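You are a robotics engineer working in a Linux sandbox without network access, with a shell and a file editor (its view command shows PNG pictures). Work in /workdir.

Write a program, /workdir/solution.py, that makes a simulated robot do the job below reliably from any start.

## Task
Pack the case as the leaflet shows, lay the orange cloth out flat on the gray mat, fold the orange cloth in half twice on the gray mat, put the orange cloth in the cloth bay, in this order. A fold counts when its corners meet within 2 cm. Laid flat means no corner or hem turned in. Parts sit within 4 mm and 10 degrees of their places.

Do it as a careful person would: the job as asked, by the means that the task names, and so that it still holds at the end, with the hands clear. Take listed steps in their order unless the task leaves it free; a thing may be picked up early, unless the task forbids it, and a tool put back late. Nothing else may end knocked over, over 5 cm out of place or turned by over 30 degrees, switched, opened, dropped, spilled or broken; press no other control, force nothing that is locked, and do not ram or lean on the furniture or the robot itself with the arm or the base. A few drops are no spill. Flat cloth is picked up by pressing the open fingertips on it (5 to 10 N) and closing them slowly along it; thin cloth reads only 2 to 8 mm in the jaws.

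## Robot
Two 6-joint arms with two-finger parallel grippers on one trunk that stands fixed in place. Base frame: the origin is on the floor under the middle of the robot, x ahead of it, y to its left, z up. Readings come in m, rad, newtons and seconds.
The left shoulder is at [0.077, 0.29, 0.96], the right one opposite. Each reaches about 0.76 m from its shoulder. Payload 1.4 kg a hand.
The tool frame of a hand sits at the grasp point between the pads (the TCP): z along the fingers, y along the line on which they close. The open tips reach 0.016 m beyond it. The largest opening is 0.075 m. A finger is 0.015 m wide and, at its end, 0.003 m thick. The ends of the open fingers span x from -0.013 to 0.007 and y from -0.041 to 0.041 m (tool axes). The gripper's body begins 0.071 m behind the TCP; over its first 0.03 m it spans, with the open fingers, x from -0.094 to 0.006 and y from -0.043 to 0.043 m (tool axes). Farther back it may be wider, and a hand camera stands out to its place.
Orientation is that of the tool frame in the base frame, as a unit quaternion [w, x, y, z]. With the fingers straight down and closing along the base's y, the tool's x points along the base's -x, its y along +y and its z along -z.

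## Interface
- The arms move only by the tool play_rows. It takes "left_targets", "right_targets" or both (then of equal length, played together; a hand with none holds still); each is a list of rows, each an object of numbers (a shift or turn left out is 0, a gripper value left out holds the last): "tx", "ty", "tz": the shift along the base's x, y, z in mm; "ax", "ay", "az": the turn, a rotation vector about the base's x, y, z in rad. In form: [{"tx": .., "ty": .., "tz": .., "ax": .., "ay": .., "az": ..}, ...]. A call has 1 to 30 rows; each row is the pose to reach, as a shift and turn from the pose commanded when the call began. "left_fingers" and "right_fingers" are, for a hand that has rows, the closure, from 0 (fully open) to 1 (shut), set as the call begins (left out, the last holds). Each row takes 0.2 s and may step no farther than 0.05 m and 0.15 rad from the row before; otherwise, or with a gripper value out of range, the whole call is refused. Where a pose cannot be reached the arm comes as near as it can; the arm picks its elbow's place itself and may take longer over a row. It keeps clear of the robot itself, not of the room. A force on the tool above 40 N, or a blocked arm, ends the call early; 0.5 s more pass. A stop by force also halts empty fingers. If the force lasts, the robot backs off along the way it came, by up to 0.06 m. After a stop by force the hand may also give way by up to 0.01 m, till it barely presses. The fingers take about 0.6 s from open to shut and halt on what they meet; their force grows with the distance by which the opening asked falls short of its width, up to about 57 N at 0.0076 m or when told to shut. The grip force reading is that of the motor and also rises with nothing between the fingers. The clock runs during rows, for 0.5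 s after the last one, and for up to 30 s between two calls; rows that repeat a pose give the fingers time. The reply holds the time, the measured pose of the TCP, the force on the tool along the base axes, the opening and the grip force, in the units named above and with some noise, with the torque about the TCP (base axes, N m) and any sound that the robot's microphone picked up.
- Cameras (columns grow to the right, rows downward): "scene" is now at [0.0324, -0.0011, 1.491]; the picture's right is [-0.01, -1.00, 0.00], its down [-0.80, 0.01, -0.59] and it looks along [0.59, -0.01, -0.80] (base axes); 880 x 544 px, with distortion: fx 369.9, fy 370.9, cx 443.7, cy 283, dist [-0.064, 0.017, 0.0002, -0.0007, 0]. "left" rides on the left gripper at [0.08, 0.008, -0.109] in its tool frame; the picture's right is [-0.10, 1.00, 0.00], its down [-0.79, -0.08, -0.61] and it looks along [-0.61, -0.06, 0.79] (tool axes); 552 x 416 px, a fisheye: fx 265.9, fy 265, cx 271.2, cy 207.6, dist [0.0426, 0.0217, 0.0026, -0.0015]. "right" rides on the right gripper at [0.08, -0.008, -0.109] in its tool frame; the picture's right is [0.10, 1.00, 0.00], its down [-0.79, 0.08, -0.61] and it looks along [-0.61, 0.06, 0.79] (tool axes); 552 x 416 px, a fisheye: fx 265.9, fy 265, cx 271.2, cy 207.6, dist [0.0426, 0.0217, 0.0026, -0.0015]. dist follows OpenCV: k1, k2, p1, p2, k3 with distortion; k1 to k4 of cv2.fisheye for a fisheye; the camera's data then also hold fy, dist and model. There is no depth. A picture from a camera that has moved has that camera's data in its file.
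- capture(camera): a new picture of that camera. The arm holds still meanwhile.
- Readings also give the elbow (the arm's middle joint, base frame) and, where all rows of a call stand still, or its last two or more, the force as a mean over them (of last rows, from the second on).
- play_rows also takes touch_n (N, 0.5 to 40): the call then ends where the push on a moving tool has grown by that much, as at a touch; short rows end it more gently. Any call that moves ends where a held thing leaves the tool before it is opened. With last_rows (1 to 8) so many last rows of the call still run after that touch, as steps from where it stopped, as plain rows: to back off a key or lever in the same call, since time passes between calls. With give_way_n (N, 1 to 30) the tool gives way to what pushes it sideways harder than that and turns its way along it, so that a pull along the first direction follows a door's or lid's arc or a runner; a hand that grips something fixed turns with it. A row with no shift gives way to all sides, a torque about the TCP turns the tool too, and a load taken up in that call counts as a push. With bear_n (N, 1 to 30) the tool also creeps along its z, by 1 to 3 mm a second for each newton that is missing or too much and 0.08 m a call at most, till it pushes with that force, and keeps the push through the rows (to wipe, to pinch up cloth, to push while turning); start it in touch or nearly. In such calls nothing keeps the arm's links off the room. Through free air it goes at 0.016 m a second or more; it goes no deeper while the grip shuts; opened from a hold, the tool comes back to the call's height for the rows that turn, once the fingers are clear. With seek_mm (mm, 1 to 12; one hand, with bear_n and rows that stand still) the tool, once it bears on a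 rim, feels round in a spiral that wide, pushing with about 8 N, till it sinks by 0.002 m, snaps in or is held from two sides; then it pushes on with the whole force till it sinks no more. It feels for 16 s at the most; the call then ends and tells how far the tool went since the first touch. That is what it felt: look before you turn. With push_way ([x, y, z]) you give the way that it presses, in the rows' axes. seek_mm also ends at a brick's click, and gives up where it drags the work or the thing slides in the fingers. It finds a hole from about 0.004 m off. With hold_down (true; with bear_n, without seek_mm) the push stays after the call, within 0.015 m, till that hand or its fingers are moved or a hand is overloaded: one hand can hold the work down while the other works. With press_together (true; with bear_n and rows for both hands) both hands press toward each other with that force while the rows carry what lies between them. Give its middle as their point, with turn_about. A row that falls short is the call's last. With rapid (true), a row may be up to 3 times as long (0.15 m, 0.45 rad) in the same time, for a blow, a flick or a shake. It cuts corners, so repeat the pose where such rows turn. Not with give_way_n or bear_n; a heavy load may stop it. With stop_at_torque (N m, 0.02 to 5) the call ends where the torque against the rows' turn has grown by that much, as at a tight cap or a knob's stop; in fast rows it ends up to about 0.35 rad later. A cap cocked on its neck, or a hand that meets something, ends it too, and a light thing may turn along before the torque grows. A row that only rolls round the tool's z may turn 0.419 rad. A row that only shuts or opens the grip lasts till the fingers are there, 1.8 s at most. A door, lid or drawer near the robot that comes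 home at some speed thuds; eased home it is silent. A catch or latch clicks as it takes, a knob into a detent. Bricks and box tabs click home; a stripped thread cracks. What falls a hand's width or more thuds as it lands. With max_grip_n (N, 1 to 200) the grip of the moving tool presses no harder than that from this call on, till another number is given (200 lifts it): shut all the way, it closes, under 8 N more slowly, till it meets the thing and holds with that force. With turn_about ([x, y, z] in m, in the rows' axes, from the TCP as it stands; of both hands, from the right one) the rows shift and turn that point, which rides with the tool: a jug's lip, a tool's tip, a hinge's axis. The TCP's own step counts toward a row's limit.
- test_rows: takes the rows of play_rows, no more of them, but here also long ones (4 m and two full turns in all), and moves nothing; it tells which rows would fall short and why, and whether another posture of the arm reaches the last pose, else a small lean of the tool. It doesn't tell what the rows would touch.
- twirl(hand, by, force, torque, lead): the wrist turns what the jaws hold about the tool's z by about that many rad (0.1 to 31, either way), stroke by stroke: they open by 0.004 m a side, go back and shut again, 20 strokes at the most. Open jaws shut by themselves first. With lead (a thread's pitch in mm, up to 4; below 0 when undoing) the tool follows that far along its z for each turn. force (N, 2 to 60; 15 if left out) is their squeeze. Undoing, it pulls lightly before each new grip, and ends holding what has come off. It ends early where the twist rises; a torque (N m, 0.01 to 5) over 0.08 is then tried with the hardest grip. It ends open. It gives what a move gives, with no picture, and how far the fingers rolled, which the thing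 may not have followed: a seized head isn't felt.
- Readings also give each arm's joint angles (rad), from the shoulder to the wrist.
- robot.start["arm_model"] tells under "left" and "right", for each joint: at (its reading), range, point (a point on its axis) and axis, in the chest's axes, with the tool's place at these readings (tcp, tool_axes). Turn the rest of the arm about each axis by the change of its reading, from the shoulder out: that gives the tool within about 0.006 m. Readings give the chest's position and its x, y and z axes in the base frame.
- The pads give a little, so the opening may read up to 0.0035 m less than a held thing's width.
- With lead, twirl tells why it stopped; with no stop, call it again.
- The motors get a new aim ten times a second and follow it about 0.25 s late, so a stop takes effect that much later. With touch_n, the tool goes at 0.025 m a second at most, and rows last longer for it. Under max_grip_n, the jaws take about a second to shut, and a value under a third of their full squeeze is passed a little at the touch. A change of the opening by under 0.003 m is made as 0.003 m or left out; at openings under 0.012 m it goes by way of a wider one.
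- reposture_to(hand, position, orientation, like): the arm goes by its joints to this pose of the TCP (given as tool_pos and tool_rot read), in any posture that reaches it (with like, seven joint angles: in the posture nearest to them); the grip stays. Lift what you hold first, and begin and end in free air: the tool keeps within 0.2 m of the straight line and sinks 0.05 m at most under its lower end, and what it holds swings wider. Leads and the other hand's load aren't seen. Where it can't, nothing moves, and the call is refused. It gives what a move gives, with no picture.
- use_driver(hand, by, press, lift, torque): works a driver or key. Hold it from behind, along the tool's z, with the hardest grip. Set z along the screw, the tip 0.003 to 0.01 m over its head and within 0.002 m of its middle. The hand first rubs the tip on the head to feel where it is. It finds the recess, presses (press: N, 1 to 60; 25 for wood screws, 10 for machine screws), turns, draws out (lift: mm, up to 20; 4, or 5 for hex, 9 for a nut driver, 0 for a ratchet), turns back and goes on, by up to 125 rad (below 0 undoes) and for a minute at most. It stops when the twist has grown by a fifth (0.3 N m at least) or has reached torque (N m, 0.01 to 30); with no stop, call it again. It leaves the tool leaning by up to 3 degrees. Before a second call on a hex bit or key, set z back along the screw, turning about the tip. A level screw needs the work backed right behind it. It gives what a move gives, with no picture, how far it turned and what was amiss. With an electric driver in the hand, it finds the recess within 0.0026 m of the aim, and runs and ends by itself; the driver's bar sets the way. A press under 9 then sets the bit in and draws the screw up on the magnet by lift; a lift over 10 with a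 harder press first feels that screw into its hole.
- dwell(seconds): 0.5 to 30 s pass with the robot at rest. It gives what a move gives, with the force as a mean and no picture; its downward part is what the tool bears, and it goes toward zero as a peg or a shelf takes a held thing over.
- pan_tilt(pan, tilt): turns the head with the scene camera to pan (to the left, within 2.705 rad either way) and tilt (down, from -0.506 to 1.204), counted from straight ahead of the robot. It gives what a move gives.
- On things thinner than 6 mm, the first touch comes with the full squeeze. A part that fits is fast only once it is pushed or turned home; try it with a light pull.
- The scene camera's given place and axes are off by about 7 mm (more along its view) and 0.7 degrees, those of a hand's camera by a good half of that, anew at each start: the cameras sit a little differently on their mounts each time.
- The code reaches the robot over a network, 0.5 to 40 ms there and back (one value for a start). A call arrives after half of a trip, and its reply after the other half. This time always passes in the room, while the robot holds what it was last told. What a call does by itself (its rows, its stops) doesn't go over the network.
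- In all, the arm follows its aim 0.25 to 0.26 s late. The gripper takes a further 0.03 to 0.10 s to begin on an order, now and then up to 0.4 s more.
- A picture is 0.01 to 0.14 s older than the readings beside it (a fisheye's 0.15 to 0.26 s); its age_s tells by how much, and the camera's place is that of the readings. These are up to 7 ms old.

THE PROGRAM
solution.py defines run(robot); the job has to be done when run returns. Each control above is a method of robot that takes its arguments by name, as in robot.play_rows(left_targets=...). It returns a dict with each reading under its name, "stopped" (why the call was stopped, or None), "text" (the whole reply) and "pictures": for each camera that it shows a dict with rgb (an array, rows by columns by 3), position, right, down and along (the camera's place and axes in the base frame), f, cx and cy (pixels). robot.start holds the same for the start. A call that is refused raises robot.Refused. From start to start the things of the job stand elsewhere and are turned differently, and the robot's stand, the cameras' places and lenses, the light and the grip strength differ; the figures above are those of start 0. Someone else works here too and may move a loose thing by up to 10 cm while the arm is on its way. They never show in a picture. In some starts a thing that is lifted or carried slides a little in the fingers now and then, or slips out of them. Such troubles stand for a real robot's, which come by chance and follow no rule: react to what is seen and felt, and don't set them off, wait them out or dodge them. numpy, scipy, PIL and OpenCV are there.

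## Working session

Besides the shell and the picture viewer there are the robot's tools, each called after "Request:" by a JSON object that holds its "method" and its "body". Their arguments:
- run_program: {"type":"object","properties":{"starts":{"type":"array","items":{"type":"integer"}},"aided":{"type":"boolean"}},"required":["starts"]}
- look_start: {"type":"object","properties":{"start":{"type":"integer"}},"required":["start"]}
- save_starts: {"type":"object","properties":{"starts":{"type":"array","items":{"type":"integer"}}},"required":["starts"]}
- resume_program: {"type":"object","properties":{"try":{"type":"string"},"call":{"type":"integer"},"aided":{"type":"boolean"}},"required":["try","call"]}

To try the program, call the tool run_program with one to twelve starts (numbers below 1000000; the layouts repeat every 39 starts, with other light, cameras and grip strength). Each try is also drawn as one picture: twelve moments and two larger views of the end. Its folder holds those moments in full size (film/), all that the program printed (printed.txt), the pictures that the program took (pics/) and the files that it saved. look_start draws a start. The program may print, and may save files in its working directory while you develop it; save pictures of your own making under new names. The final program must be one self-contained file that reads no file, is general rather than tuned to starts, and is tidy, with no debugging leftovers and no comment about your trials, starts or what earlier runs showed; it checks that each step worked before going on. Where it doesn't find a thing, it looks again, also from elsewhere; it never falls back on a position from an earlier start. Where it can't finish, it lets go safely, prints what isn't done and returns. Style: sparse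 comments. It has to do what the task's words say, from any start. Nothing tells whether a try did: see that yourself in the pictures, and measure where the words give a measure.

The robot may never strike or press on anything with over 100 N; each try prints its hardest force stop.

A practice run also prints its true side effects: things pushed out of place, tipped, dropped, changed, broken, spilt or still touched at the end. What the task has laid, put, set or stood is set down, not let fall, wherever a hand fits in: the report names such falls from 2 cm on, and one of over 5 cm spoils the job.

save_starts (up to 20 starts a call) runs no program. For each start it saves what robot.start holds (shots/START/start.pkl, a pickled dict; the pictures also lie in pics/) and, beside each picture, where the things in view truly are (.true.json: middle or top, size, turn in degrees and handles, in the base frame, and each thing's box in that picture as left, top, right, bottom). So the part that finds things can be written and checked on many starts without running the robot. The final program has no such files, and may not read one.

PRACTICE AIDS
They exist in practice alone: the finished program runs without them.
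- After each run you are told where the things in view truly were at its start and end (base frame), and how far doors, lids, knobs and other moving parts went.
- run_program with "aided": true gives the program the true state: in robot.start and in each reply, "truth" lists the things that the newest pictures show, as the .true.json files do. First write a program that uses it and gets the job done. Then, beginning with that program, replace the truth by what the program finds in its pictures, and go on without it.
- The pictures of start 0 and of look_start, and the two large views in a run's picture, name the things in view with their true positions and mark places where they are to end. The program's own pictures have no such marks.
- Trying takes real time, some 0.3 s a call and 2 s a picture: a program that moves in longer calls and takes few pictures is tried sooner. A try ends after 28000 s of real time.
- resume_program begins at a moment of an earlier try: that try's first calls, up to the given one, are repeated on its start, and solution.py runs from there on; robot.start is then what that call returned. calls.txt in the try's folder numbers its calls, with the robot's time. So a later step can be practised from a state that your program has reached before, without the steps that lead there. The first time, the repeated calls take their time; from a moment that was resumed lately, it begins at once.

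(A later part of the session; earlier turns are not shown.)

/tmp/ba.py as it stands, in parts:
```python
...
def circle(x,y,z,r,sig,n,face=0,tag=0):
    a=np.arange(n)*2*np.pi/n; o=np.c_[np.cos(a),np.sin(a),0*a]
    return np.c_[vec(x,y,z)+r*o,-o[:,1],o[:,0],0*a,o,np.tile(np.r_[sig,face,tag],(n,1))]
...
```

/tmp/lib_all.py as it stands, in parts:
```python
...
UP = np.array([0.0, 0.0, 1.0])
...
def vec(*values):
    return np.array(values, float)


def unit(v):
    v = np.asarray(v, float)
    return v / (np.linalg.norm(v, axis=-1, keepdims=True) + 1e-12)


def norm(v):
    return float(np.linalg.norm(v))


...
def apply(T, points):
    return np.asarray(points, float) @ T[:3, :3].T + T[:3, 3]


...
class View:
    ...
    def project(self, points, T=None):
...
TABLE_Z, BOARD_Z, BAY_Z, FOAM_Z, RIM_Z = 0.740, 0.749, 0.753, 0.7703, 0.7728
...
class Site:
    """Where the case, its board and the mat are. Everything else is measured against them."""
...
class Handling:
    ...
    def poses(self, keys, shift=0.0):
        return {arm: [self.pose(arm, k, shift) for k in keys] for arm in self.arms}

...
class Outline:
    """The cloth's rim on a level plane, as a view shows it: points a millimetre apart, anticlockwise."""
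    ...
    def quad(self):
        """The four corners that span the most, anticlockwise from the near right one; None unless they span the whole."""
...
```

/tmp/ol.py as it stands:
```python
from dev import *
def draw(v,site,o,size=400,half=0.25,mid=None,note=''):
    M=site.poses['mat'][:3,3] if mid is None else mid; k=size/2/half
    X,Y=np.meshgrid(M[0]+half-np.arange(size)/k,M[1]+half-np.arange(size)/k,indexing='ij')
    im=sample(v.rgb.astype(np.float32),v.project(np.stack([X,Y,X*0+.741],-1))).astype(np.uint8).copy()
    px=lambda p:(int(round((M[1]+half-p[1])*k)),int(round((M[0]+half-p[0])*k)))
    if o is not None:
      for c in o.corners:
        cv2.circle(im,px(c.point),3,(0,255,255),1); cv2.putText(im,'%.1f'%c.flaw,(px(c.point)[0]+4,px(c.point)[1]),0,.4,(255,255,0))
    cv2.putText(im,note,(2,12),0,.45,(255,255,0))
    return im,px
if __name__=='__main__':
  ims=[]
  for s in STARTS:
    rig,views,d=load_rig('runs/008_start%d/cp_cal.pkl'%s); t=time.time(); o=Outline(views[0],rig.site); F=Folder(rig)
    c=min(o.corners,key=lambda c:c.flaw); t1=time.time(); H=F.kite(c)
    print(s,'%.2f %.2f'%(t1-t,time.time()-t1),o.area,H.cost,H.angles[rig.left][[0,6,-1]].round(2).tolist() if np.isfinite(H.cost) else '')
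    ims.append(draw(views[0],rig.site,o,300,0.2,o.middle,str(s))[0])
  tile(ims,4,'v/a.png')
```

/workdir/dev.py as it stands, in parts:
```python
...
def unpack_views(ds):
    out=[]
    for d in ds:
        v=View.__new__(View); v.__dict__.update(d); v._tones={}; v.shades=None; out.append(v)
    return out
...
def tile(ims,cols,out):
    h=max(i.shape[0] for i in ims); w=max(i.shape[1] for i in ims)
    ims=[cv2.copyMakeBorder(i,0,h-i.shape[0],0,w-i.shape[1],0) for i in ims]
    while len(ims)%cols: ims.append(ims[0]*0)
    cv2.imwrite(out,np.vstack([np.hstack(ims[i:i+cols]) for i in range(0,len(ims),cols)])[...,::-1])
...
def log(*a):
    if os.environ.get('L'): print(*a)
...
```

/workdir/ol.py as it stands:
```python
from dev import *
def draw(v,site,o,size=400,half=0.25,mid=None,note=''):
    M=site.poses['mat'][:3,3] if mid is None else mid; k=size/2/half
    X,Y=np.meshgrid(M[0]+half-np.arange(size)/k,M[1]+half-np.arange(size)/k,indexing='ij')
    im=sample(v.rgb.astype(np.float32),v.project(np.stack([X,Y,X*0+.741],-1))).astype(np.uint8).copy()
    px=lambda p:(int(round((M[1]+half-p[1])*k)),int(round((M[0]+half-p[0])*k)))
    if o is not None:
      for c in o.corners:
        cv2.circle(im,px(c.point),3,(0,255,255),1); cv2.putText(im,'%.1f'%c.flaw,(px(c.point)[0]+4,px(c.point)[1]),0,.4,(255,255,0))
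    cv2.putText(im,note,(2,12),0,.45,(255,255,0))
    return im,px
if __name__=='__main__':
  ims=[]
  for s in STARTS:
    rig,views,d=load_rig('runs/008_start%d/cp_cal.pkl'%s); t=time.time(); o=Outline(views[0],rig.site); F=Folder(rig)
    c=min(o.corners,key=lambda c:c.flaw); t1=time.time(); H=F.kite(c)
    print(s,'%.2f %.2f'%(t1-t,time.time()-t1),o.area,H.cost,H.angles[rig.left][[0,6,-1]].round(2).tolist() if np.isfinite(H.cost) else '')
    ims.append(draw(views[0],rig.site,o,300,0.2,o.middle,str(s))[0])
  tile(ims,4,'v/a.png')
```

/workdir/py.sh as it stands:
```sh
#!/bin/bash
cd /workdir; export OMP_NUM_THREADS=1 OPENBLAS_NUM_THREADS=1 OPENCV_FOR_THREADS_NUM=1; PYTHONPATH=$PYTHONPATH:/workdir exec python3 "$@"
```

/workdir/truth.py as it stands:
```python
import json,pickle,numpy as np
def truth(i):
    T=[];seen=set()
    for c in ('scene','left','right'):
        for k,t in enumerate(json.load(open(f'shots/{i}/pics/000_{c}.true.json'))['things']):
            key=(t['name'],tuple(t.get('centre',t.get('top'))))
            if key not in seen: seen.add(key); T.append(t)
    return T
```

```bash
cd /workdir && cat osheet.py; for s in 15 16 17 18 20 21 23 24 26 27 29; do echo -n "$s: "; awk '/checkpoint f1/{f=1} f' runs/044_start$s/log.txt | grep -E " (top|arrived|shut) TRUE|^\[[0-9]+ [0-9]+s\]  TRUE|INSPECT" | head -7 | awk '{printf "%s:%s ", substr($1,2), $3}'; echo; done
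```

```text
# osheet.py out cols size run[:calls] ...  top-down scene views with outline corners and true corners
from ol import *
import re,ast
out,cols,size=sys.argv[1],int(sys.argv[2]),int(sys.argv[3]); ims=[]
for a in sys.argv[4:]:
    run,_,calls=a.partition(':'); run='runs/'+run; V=pickle.load(open(run+'/views.pkl','rb')); site=Site.__new__(Site); site.__dict__.update(V.pop('site')); txt=open(run+'/log.txt').read()
    for n in ([int(c) for c in calls.split(',')] if calls else [n for n in V if not V[n]['fisheye']]):
        v=unpack_views([V[n]])[0]; o=Outline(v,site); m=re.search(r'\[%d \d+s\].*TRUE open (\S+) top \S+ corners (.*)'%n,txt)
        half=float(os.environ.get('HALF',0.25)); mid=o.middle if 'HALF' in os.environ and o.area>0.001 else None
        im,px=draw(v,site,None if 'NOC' in os.environ else o,size,half,mid,note='%s:%d %s'%(run.split('start')[-1],n,m[1][:4] if m else ''))
        if m:
            for k,c in enumerate(ast.literal_eval(m[2])): p=px(apply(site.poses['mat'],vec(*c)/1000)); cv2.drawMarker(im,p,(0,0,255),0,6); cv2.putText(im,str(k),(p[0]-10,p[1]+12),0,.4,(80,80,255))
        ims.append(im)
    while not calls and len(ims)%cols: ims.append(ims[0]*0)
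tile(ims,cols,out)
15: 152:shut 155:top 157:arrived 165:TRUE 168:INSPECT 172:INSPECT 176:INSPECT 
16: 132:shut 135:top 137:arrived 145:TRUE 148:INSPECT 152:INSPECT 156:INSPECT 
17: 153:shut 156:top 158:arrived 166:TRUE 169:INSPECT 173:INSPECT 177:INSPECT 
18: 185:shut 188:top 190:arrived 198:TRUE 201:INSPECT 205:INSPECT 209:INSPECT 
20: 189:shut 192:top 194:arrived 202:TRUE 205:INSPECT 209:INSPECT 213:INSPECT 
21: 178:shut 181:top 183:arrived 191:TRUE 194:INSPECT 198:INSPECT 202:INSPECT 
23: 234:shut 237:top 239:arrived 247:TRUE 250:INSPECT 254:INSPECT 258:INSPECT 
24: 241:shut 244:top 246:arrived 254:TRUE 257:INSPECT 261:INSPECT 265:INSPECT 
26: 129:shut 132:top 134:arrived 142:TRUE 150:shut 160:TRUE 172:shut 
27: 142:shut 145:top 147:arrived 155:TRUE 163:shut 173:TRUE 185:shut 
29: 141:shut 144:top 146:arrived 154:TRUE 157:INSPECT 161:INSPECT 165:INSPECT 
```

```bash
cd /workdir && NOC=1 HALF=0.12 ./py.sh osheet.py v/a.png 6 300 044_start15:157,165 044_start16:137,145 044_start17:158,166 044_start18:190,198 044_start20:194,202 044_start21:183,191 044_start23:239,247 044_start24:246,254 044_start26:134,142 044_start26:179,187 044_start27:147,155 044_start29:146,154 2>&1 | tail -3; grep -n "arrived TRUE" runs/044_start26/log.txt | cut -c1-40
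```

```text
    v=unpack_views([V[n]])[0]; o=Outline(v,site); m=re.search(r'\[%d \d+s\].*TRUE open (\S+) top \S+ corners (.*)'%n,txt)
                    ~^^^
KeyError: 179
72:[110 216s] arrived TRUE open 0.4800 t
88:[134 251s] arrived TRUE open 0.2400 t
164:[224 413s] arrived TRUE open 0.4500 
180:[248 454s] arrived TRUE open 0.2400 
```

```bash
cd /workdir && NOC=1 HALF=0.12 ./py.sh osheet.py v/a.png 6 300 044_start15:157,165 044_start16:137,145 044_start17:158,166 044_start18:190,198 044_start20:194,202 044_start21:183,191 044_start23:239,247 044_start24:246,254 044_start26:134,142 044_start26:248,256 044_start27:147,155 044_start29:146,154 2>&1 | tail -3
```

```text
(no output)
```

View /workdir/v/a.png

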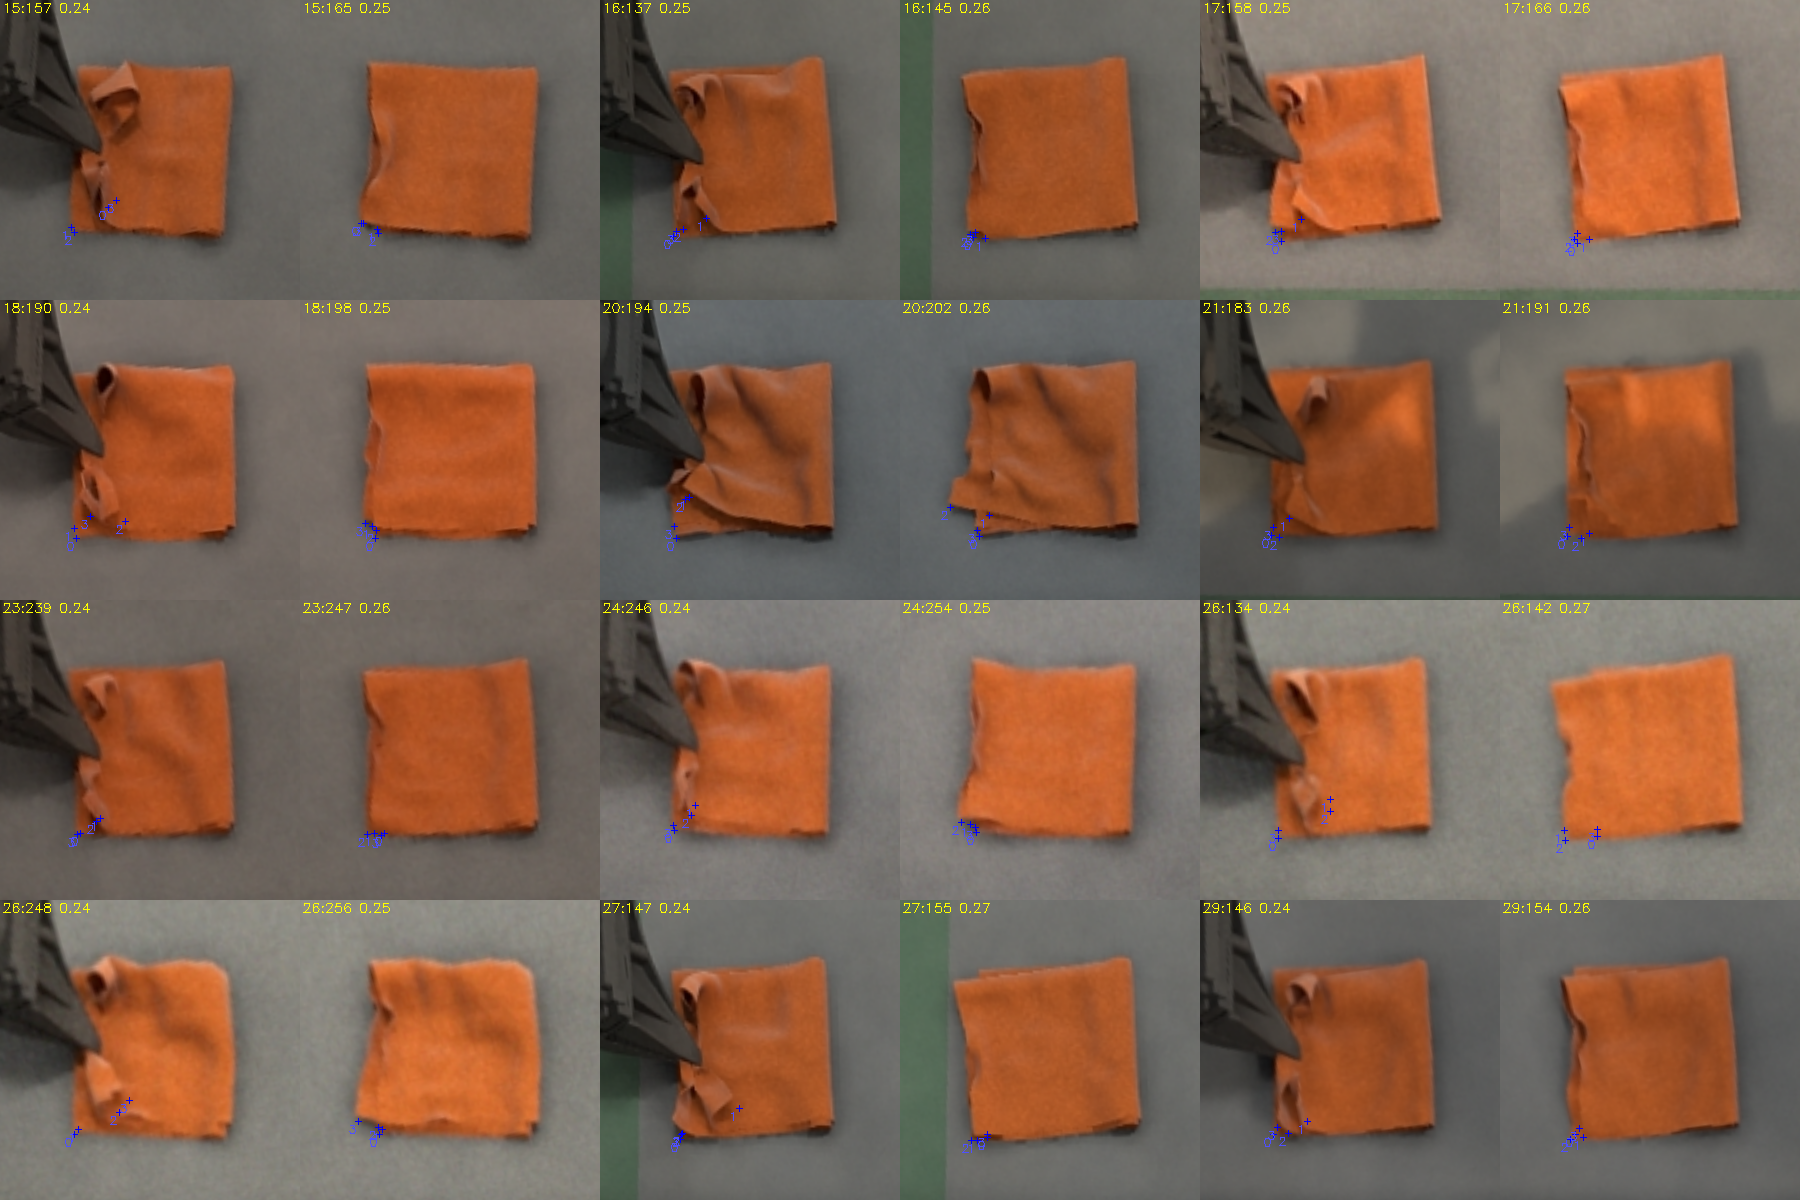

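```bash
cd /workdir && cat > /tmp/cr.py <<'EOF'
from dev import *
import re,ast
rows=[]
for run in sys.argv[1:]:
 for d in sorted(glob.glob('runs/%s*'%run)):
  V=pickle.load(open(d+'/views.pkl','rb')); site=Site.__new__(Site); site.__dict__.update(V.pop('site')); order=None; st=None
  for l in open(d+'/log.txt'):
    m=re.match(r'\[(\d+) \d+s\] (.*?) ?TRUE open (\S+) top \S+ corners (.*)',l)
    if m:
        c=np.array(ast.literal_eval(m[4])); note=m[2].strip(); last=c
        if st=='f1' and note=='arrived': arr=(int(m[1]),c[order])
        if st=='f1' and note=='':
            st=None; fin=c[order]
            if np.linalg.norm(fin[:,None]-fin,axis=2).max()>60: continue
            o0=Outline(unpack_views([V[before]])[0],site); q=o0.quad(); into=unit(q[3].point+q[2].point-q[0].point-q[1].point); ahead=np.cross(into,UP)
            out=[]
            for n,cc in (arr,(int(m[1]),fin)):
                o=Outline(unpack_views([V[n]])[0],site); own=np.c_[(o.rim-q[3].point)@ahead,(o.rim-q[3].point)@into]*1000
                LB=apply(site.poses['mat'],cc[0]/1000+TABLE_Z*UP)-q[3].point; LB=vec(LB@ahead,LB@into)*1000
                cr=[np.median(own[(abs(own[:,0]-x)<10)&(own[:,1]<-80),1]) for x in (25,65,105)]
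                hem=own[(own[:,0]>4)&(own[:,0]<20),1].max()
                out+=[*cr,hem,LB[1]]
            off=(fin[2:]-fin[:2].mean(0))@into
            rows.append([*out,*off]); print(d[5:],np.round(out[:5]),np.round(out[5:]),off.round(),w,'pushed',((arr[1][0]-b0[0])@into).round(),((fin[0]-arr[1][0])@into).round())
        if note=='': before=int(m[1]); b0=c[order] if order else None
    elif 'checkpoint flat' in l:
        k=np.argsort(last[:,0]); near=k[:2][np.argsort(last[k[:2],1])]; far=k[2:][np.argsort(last[k[2:],1])]; order=[far[1],near[1],near[0],far[0]]
    elif 'checkpoint f1' in l: st='f1'
    elif st=='f1' and '  shut' in l: w=l.split()[-2:]
R=np.array(rows); off=R[:,10:].mean(1)
for name,x in (('arr near seen',R[:,3]-R[:,0]),('arr mid seen',R[:,3]-R[:,1]),('arr near true',R[:,4]-R[:,0]),('arr mid true',R[:,4]-R[:,1]),('arr near only',-R[:,0]),('arr mid only',-R[:,1]),('fin near true',R[:,9]-R[:,5]),('fin mid true',R[:,9]-R[:,6])):
    p=np.polyfit(x,off,1); print(name,p.round(2),'zero at',(-p[1]/p[0]).round(1),'resid',(off-np.polyval(p,x)).std().round(1),'of',off.std().round(1),(off-np.polyval(p,x)).round())
EOF
./py.sh /tmp/cr.py 043 044
```

```text
043_start1 [-130. -127. -123.    3.    2.] [-130. -127. -124.    2.    2.] [ -6. -15.] ['0.0036', '13.6000'] pushed 1.0 0.0
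043_start10 [-128. -127. -125.    6.    7.] [-131. -129. -127.    6.    7.] [ -9. -23.] ['0.0033', '11.0000'] pushed 6.0 0.0
043_start12 [-123. -123. -121.    6.    5.] [-124. -125. -123.    6.    5.] [ -9. -11.] ['0.0034', '16.9000'] pushed 6.0 0.0
043_start13 [-124. -123. -124.    9.    8.] [-124. -123. -125.    9.    8.] [-14. -13.] ['0.0028', '10.4000'] pushed 8.0 0.0
043_start5 [-123. -124. -124.    6.    4.] [-117. -119. -120.   15.   12.] [ 0. -1.] ['0.0087', '47.1000'] pushed 4.0 8.0
044_start15 [-117. -117. -118.    5.    2.] [-118. -118. -119.   18.    2.] [14. 12.] ['0.0023', '52.1000'] pushed 3.0 0.0
044_start16 [-124. -122. -120.    4.    5.] [-125. -124. -122.    9.    5.] [ 3. -9.] ['0.0031', '10.4000'] pushed 5.0 0.0
044_start17 [-123. -122. -121.   11.    3.] [-126. -124. -124.    5.    3.] [  2. -10.] ['0.0034', '10.7000'] pushed 3.0 0.0
044_start18 [-119. -118. -117.   10.    9.] [-121. -121. -119.   16.    9.] [ 7. -2.] ['0.0026', '19.4000'] pushed 10.0 0.0
044_start20 [-118. -117. -116.   10.    6.] [-118. -117. -117.   28.    7.] [22. -9.] ['0.0028', '5.8000'] pushed 7.0 1.0
044_start21 [-121. -120. -120.   11.   11.] [-123. -122. -122.   11.   12.] [-10. -17.] ['0.0022', '51.2000'] pushed 11.0 1.0
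044_start23 [-120. -120. -119.    5.    3.] [-121. -120. -119.   16.    3.] [12.  7.] ['0.0031', '15.0000'] pushed 5.0 0.0
044_start24 [-121. -121. -120.    3.    0.] [-122. -123. -122.   15.    0.] [12.  5.] ['0.0026', '52.8000'] pushed 2.0 -0.0
044_start26 [-116. -116. -116.    6.    6.] [-109. -109. -108.   33.    7.] [25. 26.] ['0.0026', '56.7000'] pushed 6.0 1.0
044_start26 [-123. -124. -118.    4.   -0.] [-124. -123. -118.   22.    1.] [18.  2.] ['0.0023', '57.3000'] pushed 3.0 1.0
044_start27 [-119. -118. -118.    7.    3.] [-118. -117. -117.   16.    3.] [13.  8.] ['0.0025', '25.5000'] pushed 3.0 0.0
044_start29 [-122. -122. -119.    5.    6.] [-124. -123. -120.   10.    6.] [ 6. -5.] ['0.0029', '6.7000'] pushed 5.0 0.0
arr near seen [ -2.63 338.99] zero at 128.7 resid 5.3 of 11.1 [-0. -3. -8. -4.  1. -5. -3. 11.  3.  6. -6.  1. -5.  8.  6.  4. -4.]
arr mid seen [ -2.87 367.78] zero at 128.2 resid 5.7 of 11.1 [-6. -2. -7. -3.  4. -5. -7. 10.  1.  5. -5.  2. -5.  9. 10.  3. -3.]
arr near true [ -2.28 290.17] zero at 127.0 resid 4.7 of 11.1 [ 2.  1. -6. -4.  1. -7.  3. -5.  5.  1. -3. -0. -4. 15.  0. -1.  2.]
arr mid true [ -2.41 304.55] zero at 126.5 resid 5.3 of 11.1 [-3.  2. -5. -3.  4. -6. -0. -8.  3. -0. -2.  1. -4. 16.  4. -2.  3.]
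arr near only [ -2.4 293.5] zero at 122.2 resid 7.2 of 11.1 [  8.  -3.  -7. -10.   2.   0.   2.  -1.  -6.  -3. -17.   5.   6.  11.  12.   2.  -1.]
arr mid only [ -2.47 300.25] zero at 121.6 resid 7.9 of 11.1 [  3.  -3.  -6. -10.   5.   1.  -1.  -4.  -8.  -4. -17.   6.   7.  13.  16.   2.  -0.]
fin near true [ -1.93 246.89] zero at 128.1 resid 3.4 of 11.1 [-2.  2. -6. -7.  3. -3.  2. -1.  6.  2. -1.  0. -2.  3.  3. -2.  3.]
fin mid true [ -2.02 256.94] zero at 127.5 resid 4.0 of 11.1 [-6.  1. -3. -7.  7. -3.  0. -4.  7.  1.  0.  0.  0.  4.  3. -3.  3.]
```

```bash
cd /workdir && cat > /tmp/dr.py <<'EOF'
import sys,re,glob,ast,numpy as np
for run in sys.argv[1:]:
 for d in sorted(glob.glob('runs/%s*'%run)):
  order=None; st=None
  for l in open(d+'/log.txt'):
    m=re.match(r'\[(\d+) \d+s\] (.*?) ?TRUE open (\S+) top \S+ corners (.*)',l)
    if m:
        c=np.array(ast.literal_eval(m[4])); note=m[2].strip(); last=c
        if st=='f1':
            out+=' %s %s'%(note[:3],(c-b0)[order[0],:2])
            if note=='': st=None; print(d[5:],out)
        if note=='': b0=c
    elif 'checkpoint flat' in l:
        k=np.argsort(last[:,0]); near=k[:2][np.argsort(last[k[:2],1])]; far=k[2:][np.argsort(last[k[2:],1])]; order=[far[1],near[1],near[0],far[0]]
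    elif 'checkpoint f1' in l: st='f1'; out=''
    elif st=='f1' and ('carried' in l or 'shut' in l): w=l.split(); out+=' {%.1f@%.0f}'%(float(w[4])*1000,float(w[5]))
EOF
python3 /tmp/dr.py 044; NOC=1 HALF=0.16 ./py.sh osheet.py v/a.png 6 300 044_start15:152,155 044_start16:132,135 044_start17:153,156 044_start18:185,188 044_start20:189,192 044_start21:178,181 044_start23:234,237 044_start24:241,244 044_start26:129,132 2>&1 | tail -3
```

```text
Traceback (most recent call last):
  File "/tmp/dr.py", line 16, in <module>
    elif st=='f1' and ('carried' in l or 'shut' in l): w=l.split(); out+=' {%.1f@%.0f}'%(float(w[4])*1000,float(w[5]))
                                                                                         ~~~~~^^^^^^
ValueError: could not convert string to float: '[3.3'
```

View /workdir/v/a.png

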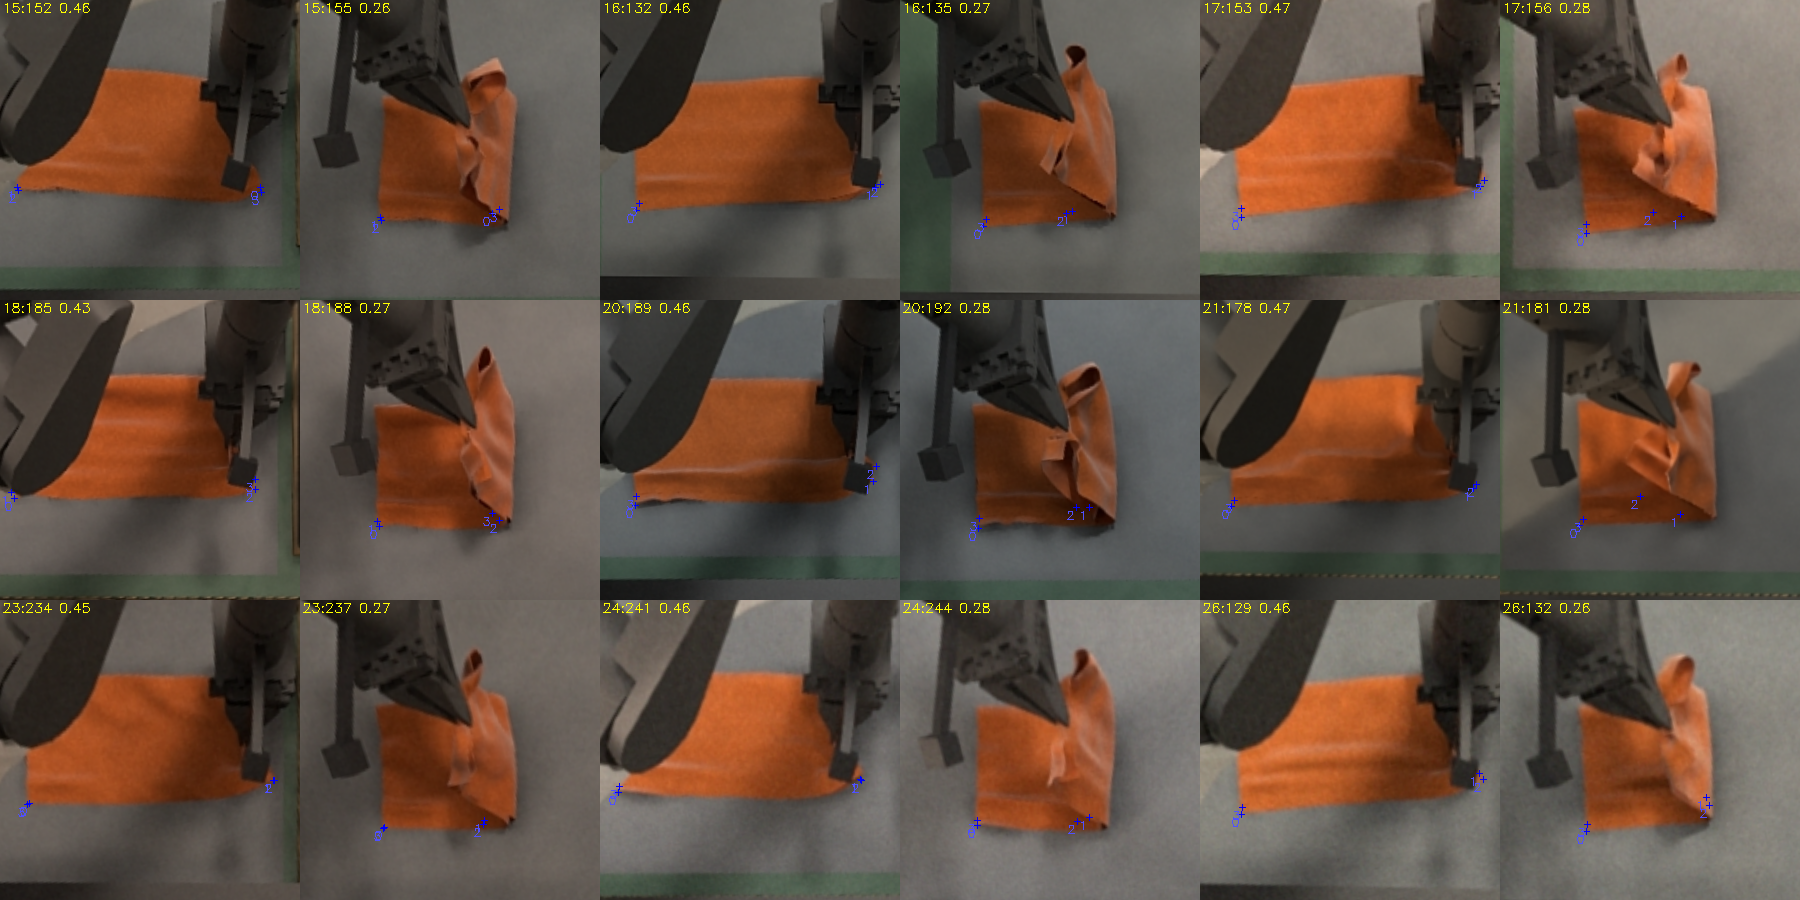

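```bash
cd /workdir && sed -i "s/elif st=='f1' and ('carried' in l or 'shut' in l)/elif st=='f1' and ('  carried' in l or '  shut' in l)/" /tmp/dr.py && python3 /tmp/dr.py 044; cat > /tmp/cr2.py <<'EOF'
from dev import *
import re,ast
rows=[]
for run in sys.argv[1:]:
 for d in sorted(glob.glob('runs/%s*'%run)):
  V=pickle.load(open(d+'/views.pkl','rb')); site=Site.__new__(Site); site.__dict__.update(V.pop('site')); order=None; st=None
  for l in open(d+'/log.txt'):
    m=re.match(r'\[(\d+) \d+s\] (.*?) ?TRUE open (\S+) top \S+ corners (.*)',l)
    if m:
        c=np.array(ast.literal_eval(m[4])); note=m[2].strip(); last=c
        if st=='f1' and note=='top': top=(int(m[1]),c[order])
        if st=='f1' and note=='arrived': arr=(int(m[1]),c[order])
        if st=='f1' and note=='':
            st=None; fin=c[order]
            if np.linalg.norm(fin[:,None]-fin,axis=2).max()>60: continue
            o0=Outline(unpack_views([V[before]])[0],site); q=o0.quad(); into=unit(q[3].point+q[2].point-q[0].point-q[1].point); ahead=np.cross(into,UP)
            out=[]
            for n,cc in (top,arr,(int(m[1]),fin)):
                o=Outline(unpack_views([V[n]])[0],site); own=np.c_[(o.rim-q[3].point)@ahead,(o.rim-q[3].point)@into]*1000
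                LB=apply(site.poses['mat'],cc[0]/1000+TABLE_Z*UP)-q[3].point; LB=vec(LB@ahead,LB@into)*1000
                cr=[np.median(own[(abs(own[:,0]-x)<10)&(own[:,1]<-80),1]) for x in (20,65,105)]
                hem=np.median(own[(own[:,0]>8)&(own[:,0]<30)&(own[:,1]>-20),1])
                out+=[*cr,hem,LB[1]]
            off=(fin[2:]-fin[:2].mean(0))@into
            rows.append([*out,*off]); print(d[5:],np.round(out[:5]),np.round(out[5:10]),np.round(out[10:]),off.round())
        if note=='': before=int(m[1]); b0=c[order] if order else None
    elif 'checkpoint flat' in l:
        k=np.argsort(last[:,0]); near=k[:2][np.argsort(last[k[:2],1])]; far=k[2:][np.argsort(last[k[2:],1])]; order=[far[1],near[1],near[0],far[0]]
    elif 'checkpoint f1' in l: st='f1'
R=np.array(rows); off=R[:,15:].mean(1); Lf=R[:,14]-R[:,10]; La=R[:,9]-R[:,5]
for y,yn in ((off,'off'),(La,'La')):
  for name,x in (('top near',R[:,3]-R[:,0]),('top mid',R[:,3]-R[:,1]),('top far',R[:,3]-R[:,2]),('top all',R[:,3]-R[:,:3].mean(1))):
    p=np.polyfit(x,y,1); print(yn,name,p.round(2),'mean',x.mean().round(1),x.std().round(1),'resid',(y-np.polyval(p,x)).std().round(1),'of',y.std().round(1),(y-np.polyval(p,x)).round())
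EOF
./py.sh /tmp/cr2.py 044
```

```text
044_start15  {2.3@52} shu [1 0] {2.2@52} top [1 0] {2.2@52} arr [1 3] {24.2@0}  [1 3]
044_start16  {3.1@10} shu [1 1] {3.1@10} top [1 4] {3.1@10} arr [1 5] {24.2@0}  [1 5]
044_start17  {3.4@11} shu [1 0] {3.4@10} top [1 2] {3.4@9} arr [1 3] {24.1@0}  [0 3]
044_start18  {2.6@19} shu [ 2 -1] {2.6@19} top [2 8] {2.5@18} arr [ 2 10] {23.5@0}  [ 2 10]
044_start20  {2.8@6} shu [ 1 -1] {2.8@6} top [2 5] {2.8@6} arr [0 7] {23.6@0}  [0 8]
044_start21  {2.2@51} shu [1 1] {2.2@51} top [1 9] {2.2@51} arr [ 1 11] {24.1@0}  [ 0 12]
044_start23  {3.1@15} shu [1 0] {3.1@14} top [1 4] {3.1@15} arr [1 5] {23.8@0}  [0 5]
044_start24  {2.6@53} shu [1 0] {2.6@53} top [1 1] {2.6@52} arr [1 2] {24.4@0}  [-1  2]
044_start26  {2.6@57} shu [0 0] {2.6@57} top [1 3] {2.6@57} arr [1 6] {24.4@0}  [1 7]
044_start26  {2.3@57} shu [ 1 -2] {2.3@57} top [1 1] {2.3@57} arr [2 3] {24.1@0}  [1 4]
044_start27  {2.5@26} shu [1 0] {2.5@26} top [1 1] {2.5@26} arr [0 3] {24.5@0}  [0 3]
044_start29  {2.9@7} shu [1 1] {2.9@6} top [1 4] {2.9@5} arr [2 5] {24.0@0}  [1 5]
044_start15 [-135. -135. -136.    2.   -1.] [-117. -117. -118.    5.    2.] [-118. -118. -119.   17.    2.] [14. 12.]
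044_start16 [-136. -137. -135.    4.    4.] [-124. -122. -120.    4.    5.] [-126. -124. -122.    9.    5.] [ 3. -9.]
044_start17 [-136. -139. -101.    3.    2.] [-123. -122. -121.   10.    3.] [-126. -124. -124.    5.    3.] [  2. -10.]
044_start18 [-136. -136.  -97.    7.    7.] [-119. -118. -117.   10.    9.] [-121. -121. -119.   16.    9.] [ 7. -2.]
044_start20 [-140. -140.  -91.    6.    4.] [-118. -117. -116.   10.    6.] [-118. -117. -117.   23.    7.] [22. -9.]
044_start21 [-134. -133.  -95.    9.    9.] [-121. -120. -120.   10.   11.] [-123. -122. -122.   11.   12.] [-10. -17.]
044_start23 [-138. -138. -134.    3.    2.] [-120. -120. -119.    5.    3.] [-120. -120. -119.   16.    3.] [12.  7.]
044_start24 [-139. -140. -141.    2.   -1.] [-121. -121. -120.    3.    0.] [-122. -123. -122.   15.    0.] [12.  5.]
044_start26 [-128. -130.  -96.    3.    3.] [-116. -116. -116.    6.    6.] [-109. -109. -108.   33.    7.] [25. 26.]
044_start26 [-136. -138. -139.    2.   -2.] [-123. -124. -118.    4.   -0.] [-124. -123. -118.   21.    1.] [18.  2.]
044_start27 [-133. -132. -134.    1.    1.] [-119. -118. -118.    6.    3.] [-118. -117. -117.   16.    3.] [13.  8.]
044_start29 [-136. -137. -114.    4.    5.] [-122. -122. -119.    5.    6.] [-124. -123. -120.   10.    6.] [ 6. -5.]
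off top near [ -1.5  214.37] mean 139.4 4.0 resid 7.4 of 9.5 [  4.  -7. -10.   3.  11. -13.   7.   4.   8.   2.  -4.  -4.]
off top mid [ -1.47 210.9 ] mean 140.0 3.7 resid 7.8 of 9.5 [  2.  -7.  -7.   1.  10. -17.   6.   5.  10.   5.  -5.  -4.]
off top far [ 0.09 -5.03] mean 121.6 17.9 resid 9.4 of 9.5 [  6. -10.  -8.  -1.   3. -17.   3.   1.  22.   3.   4.  -5.]
off top all [-0.16 27.16] mean 133.6 5.9 resid 9.5 of 9.5 [  8.  -7. -10.  -4.   0. -20.   5.   4.  18.   6.   5.  -5.]
La top near [ 0.47 58.94] mean 139.4 4.0 resid 3.2 of 3.7 [-5.  4.  2.  1. -4.  6. -3. -3.  1. -2. -0.  2.]
La top mid [ 0.48 57.88] mean 140.0 3.7 resid 3.3 of 3.7 [-5.  4.  1.  2. -3.  7. -3. -4.  0. -2.  0.  2.]
La top far [ -0.09 135.91] mean 121.6 17.9 resid 3.4 of 3.7 [-5.  6.  0.  2. -3.  6. -1. -1. -5. -0. -2.  2.]
La top all [ -0.14 143.16] mean 133.6 5.9 resid 3.6 of 3.7 [-6.  5.  1.  3. -1.  7. -1. -2. -4. -1. -3.  3.]
```

```bash
cd /workdir && cat > isheet.py <<'EOF'
# crops of the inspection views around the open corner, true corners marked
from dev import *
import re,ast
out,size=sys.argv[1],int(sys.argv[2]); ims=[]
for a in sys.argv[3:]:
    d='runs/'+a; V=pickle.load(open(d+'/views.pkl','rb')); site=Site.__new__(Site); site.__dict__.update(V.pop('site'))
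    for l in open(d+'/log.txt'):
        m=re.match(r'\[(\d+) \d+s\] (.*?) ?TRUE open (\S+) top \S+ corners (.*)',l)
        if m: c=apply(site.poses['mat'],np.array(ast.literal_eval(m[4]))/1000+TABLE_Z*UP)
        if 'INSPECT' in l:
            v=unpack_views([V[int(l.split()[3])]])[0]; p=v.project(c); mid=p.mean(0); h=70; k=size/(2*h)
            M=np.array([[k,0,size/2-k*mid[0]],[0,k,size/2-k*mid[1]+20*k]]); im=cv2.warpAffine(v.rgb,M,(size,size),flags=cv2.INTER_CUBIC)
            for q in p: cv2.circle(im,tuple((M@np.r_[q,1]).astype(int).tolist()),2,(0,0,255),-1)
            cv2.putText(im,a.split('start')[1]+':'+l.split()[3],(2,12),0,.45,(255,255,0)); ims.append(im)
tile(ims,6,out)
EOF
./py.sh isheet.py v/a.png 300 044_start{15,16,17,18,20,21,23,24}
```

```text
(no output)
```

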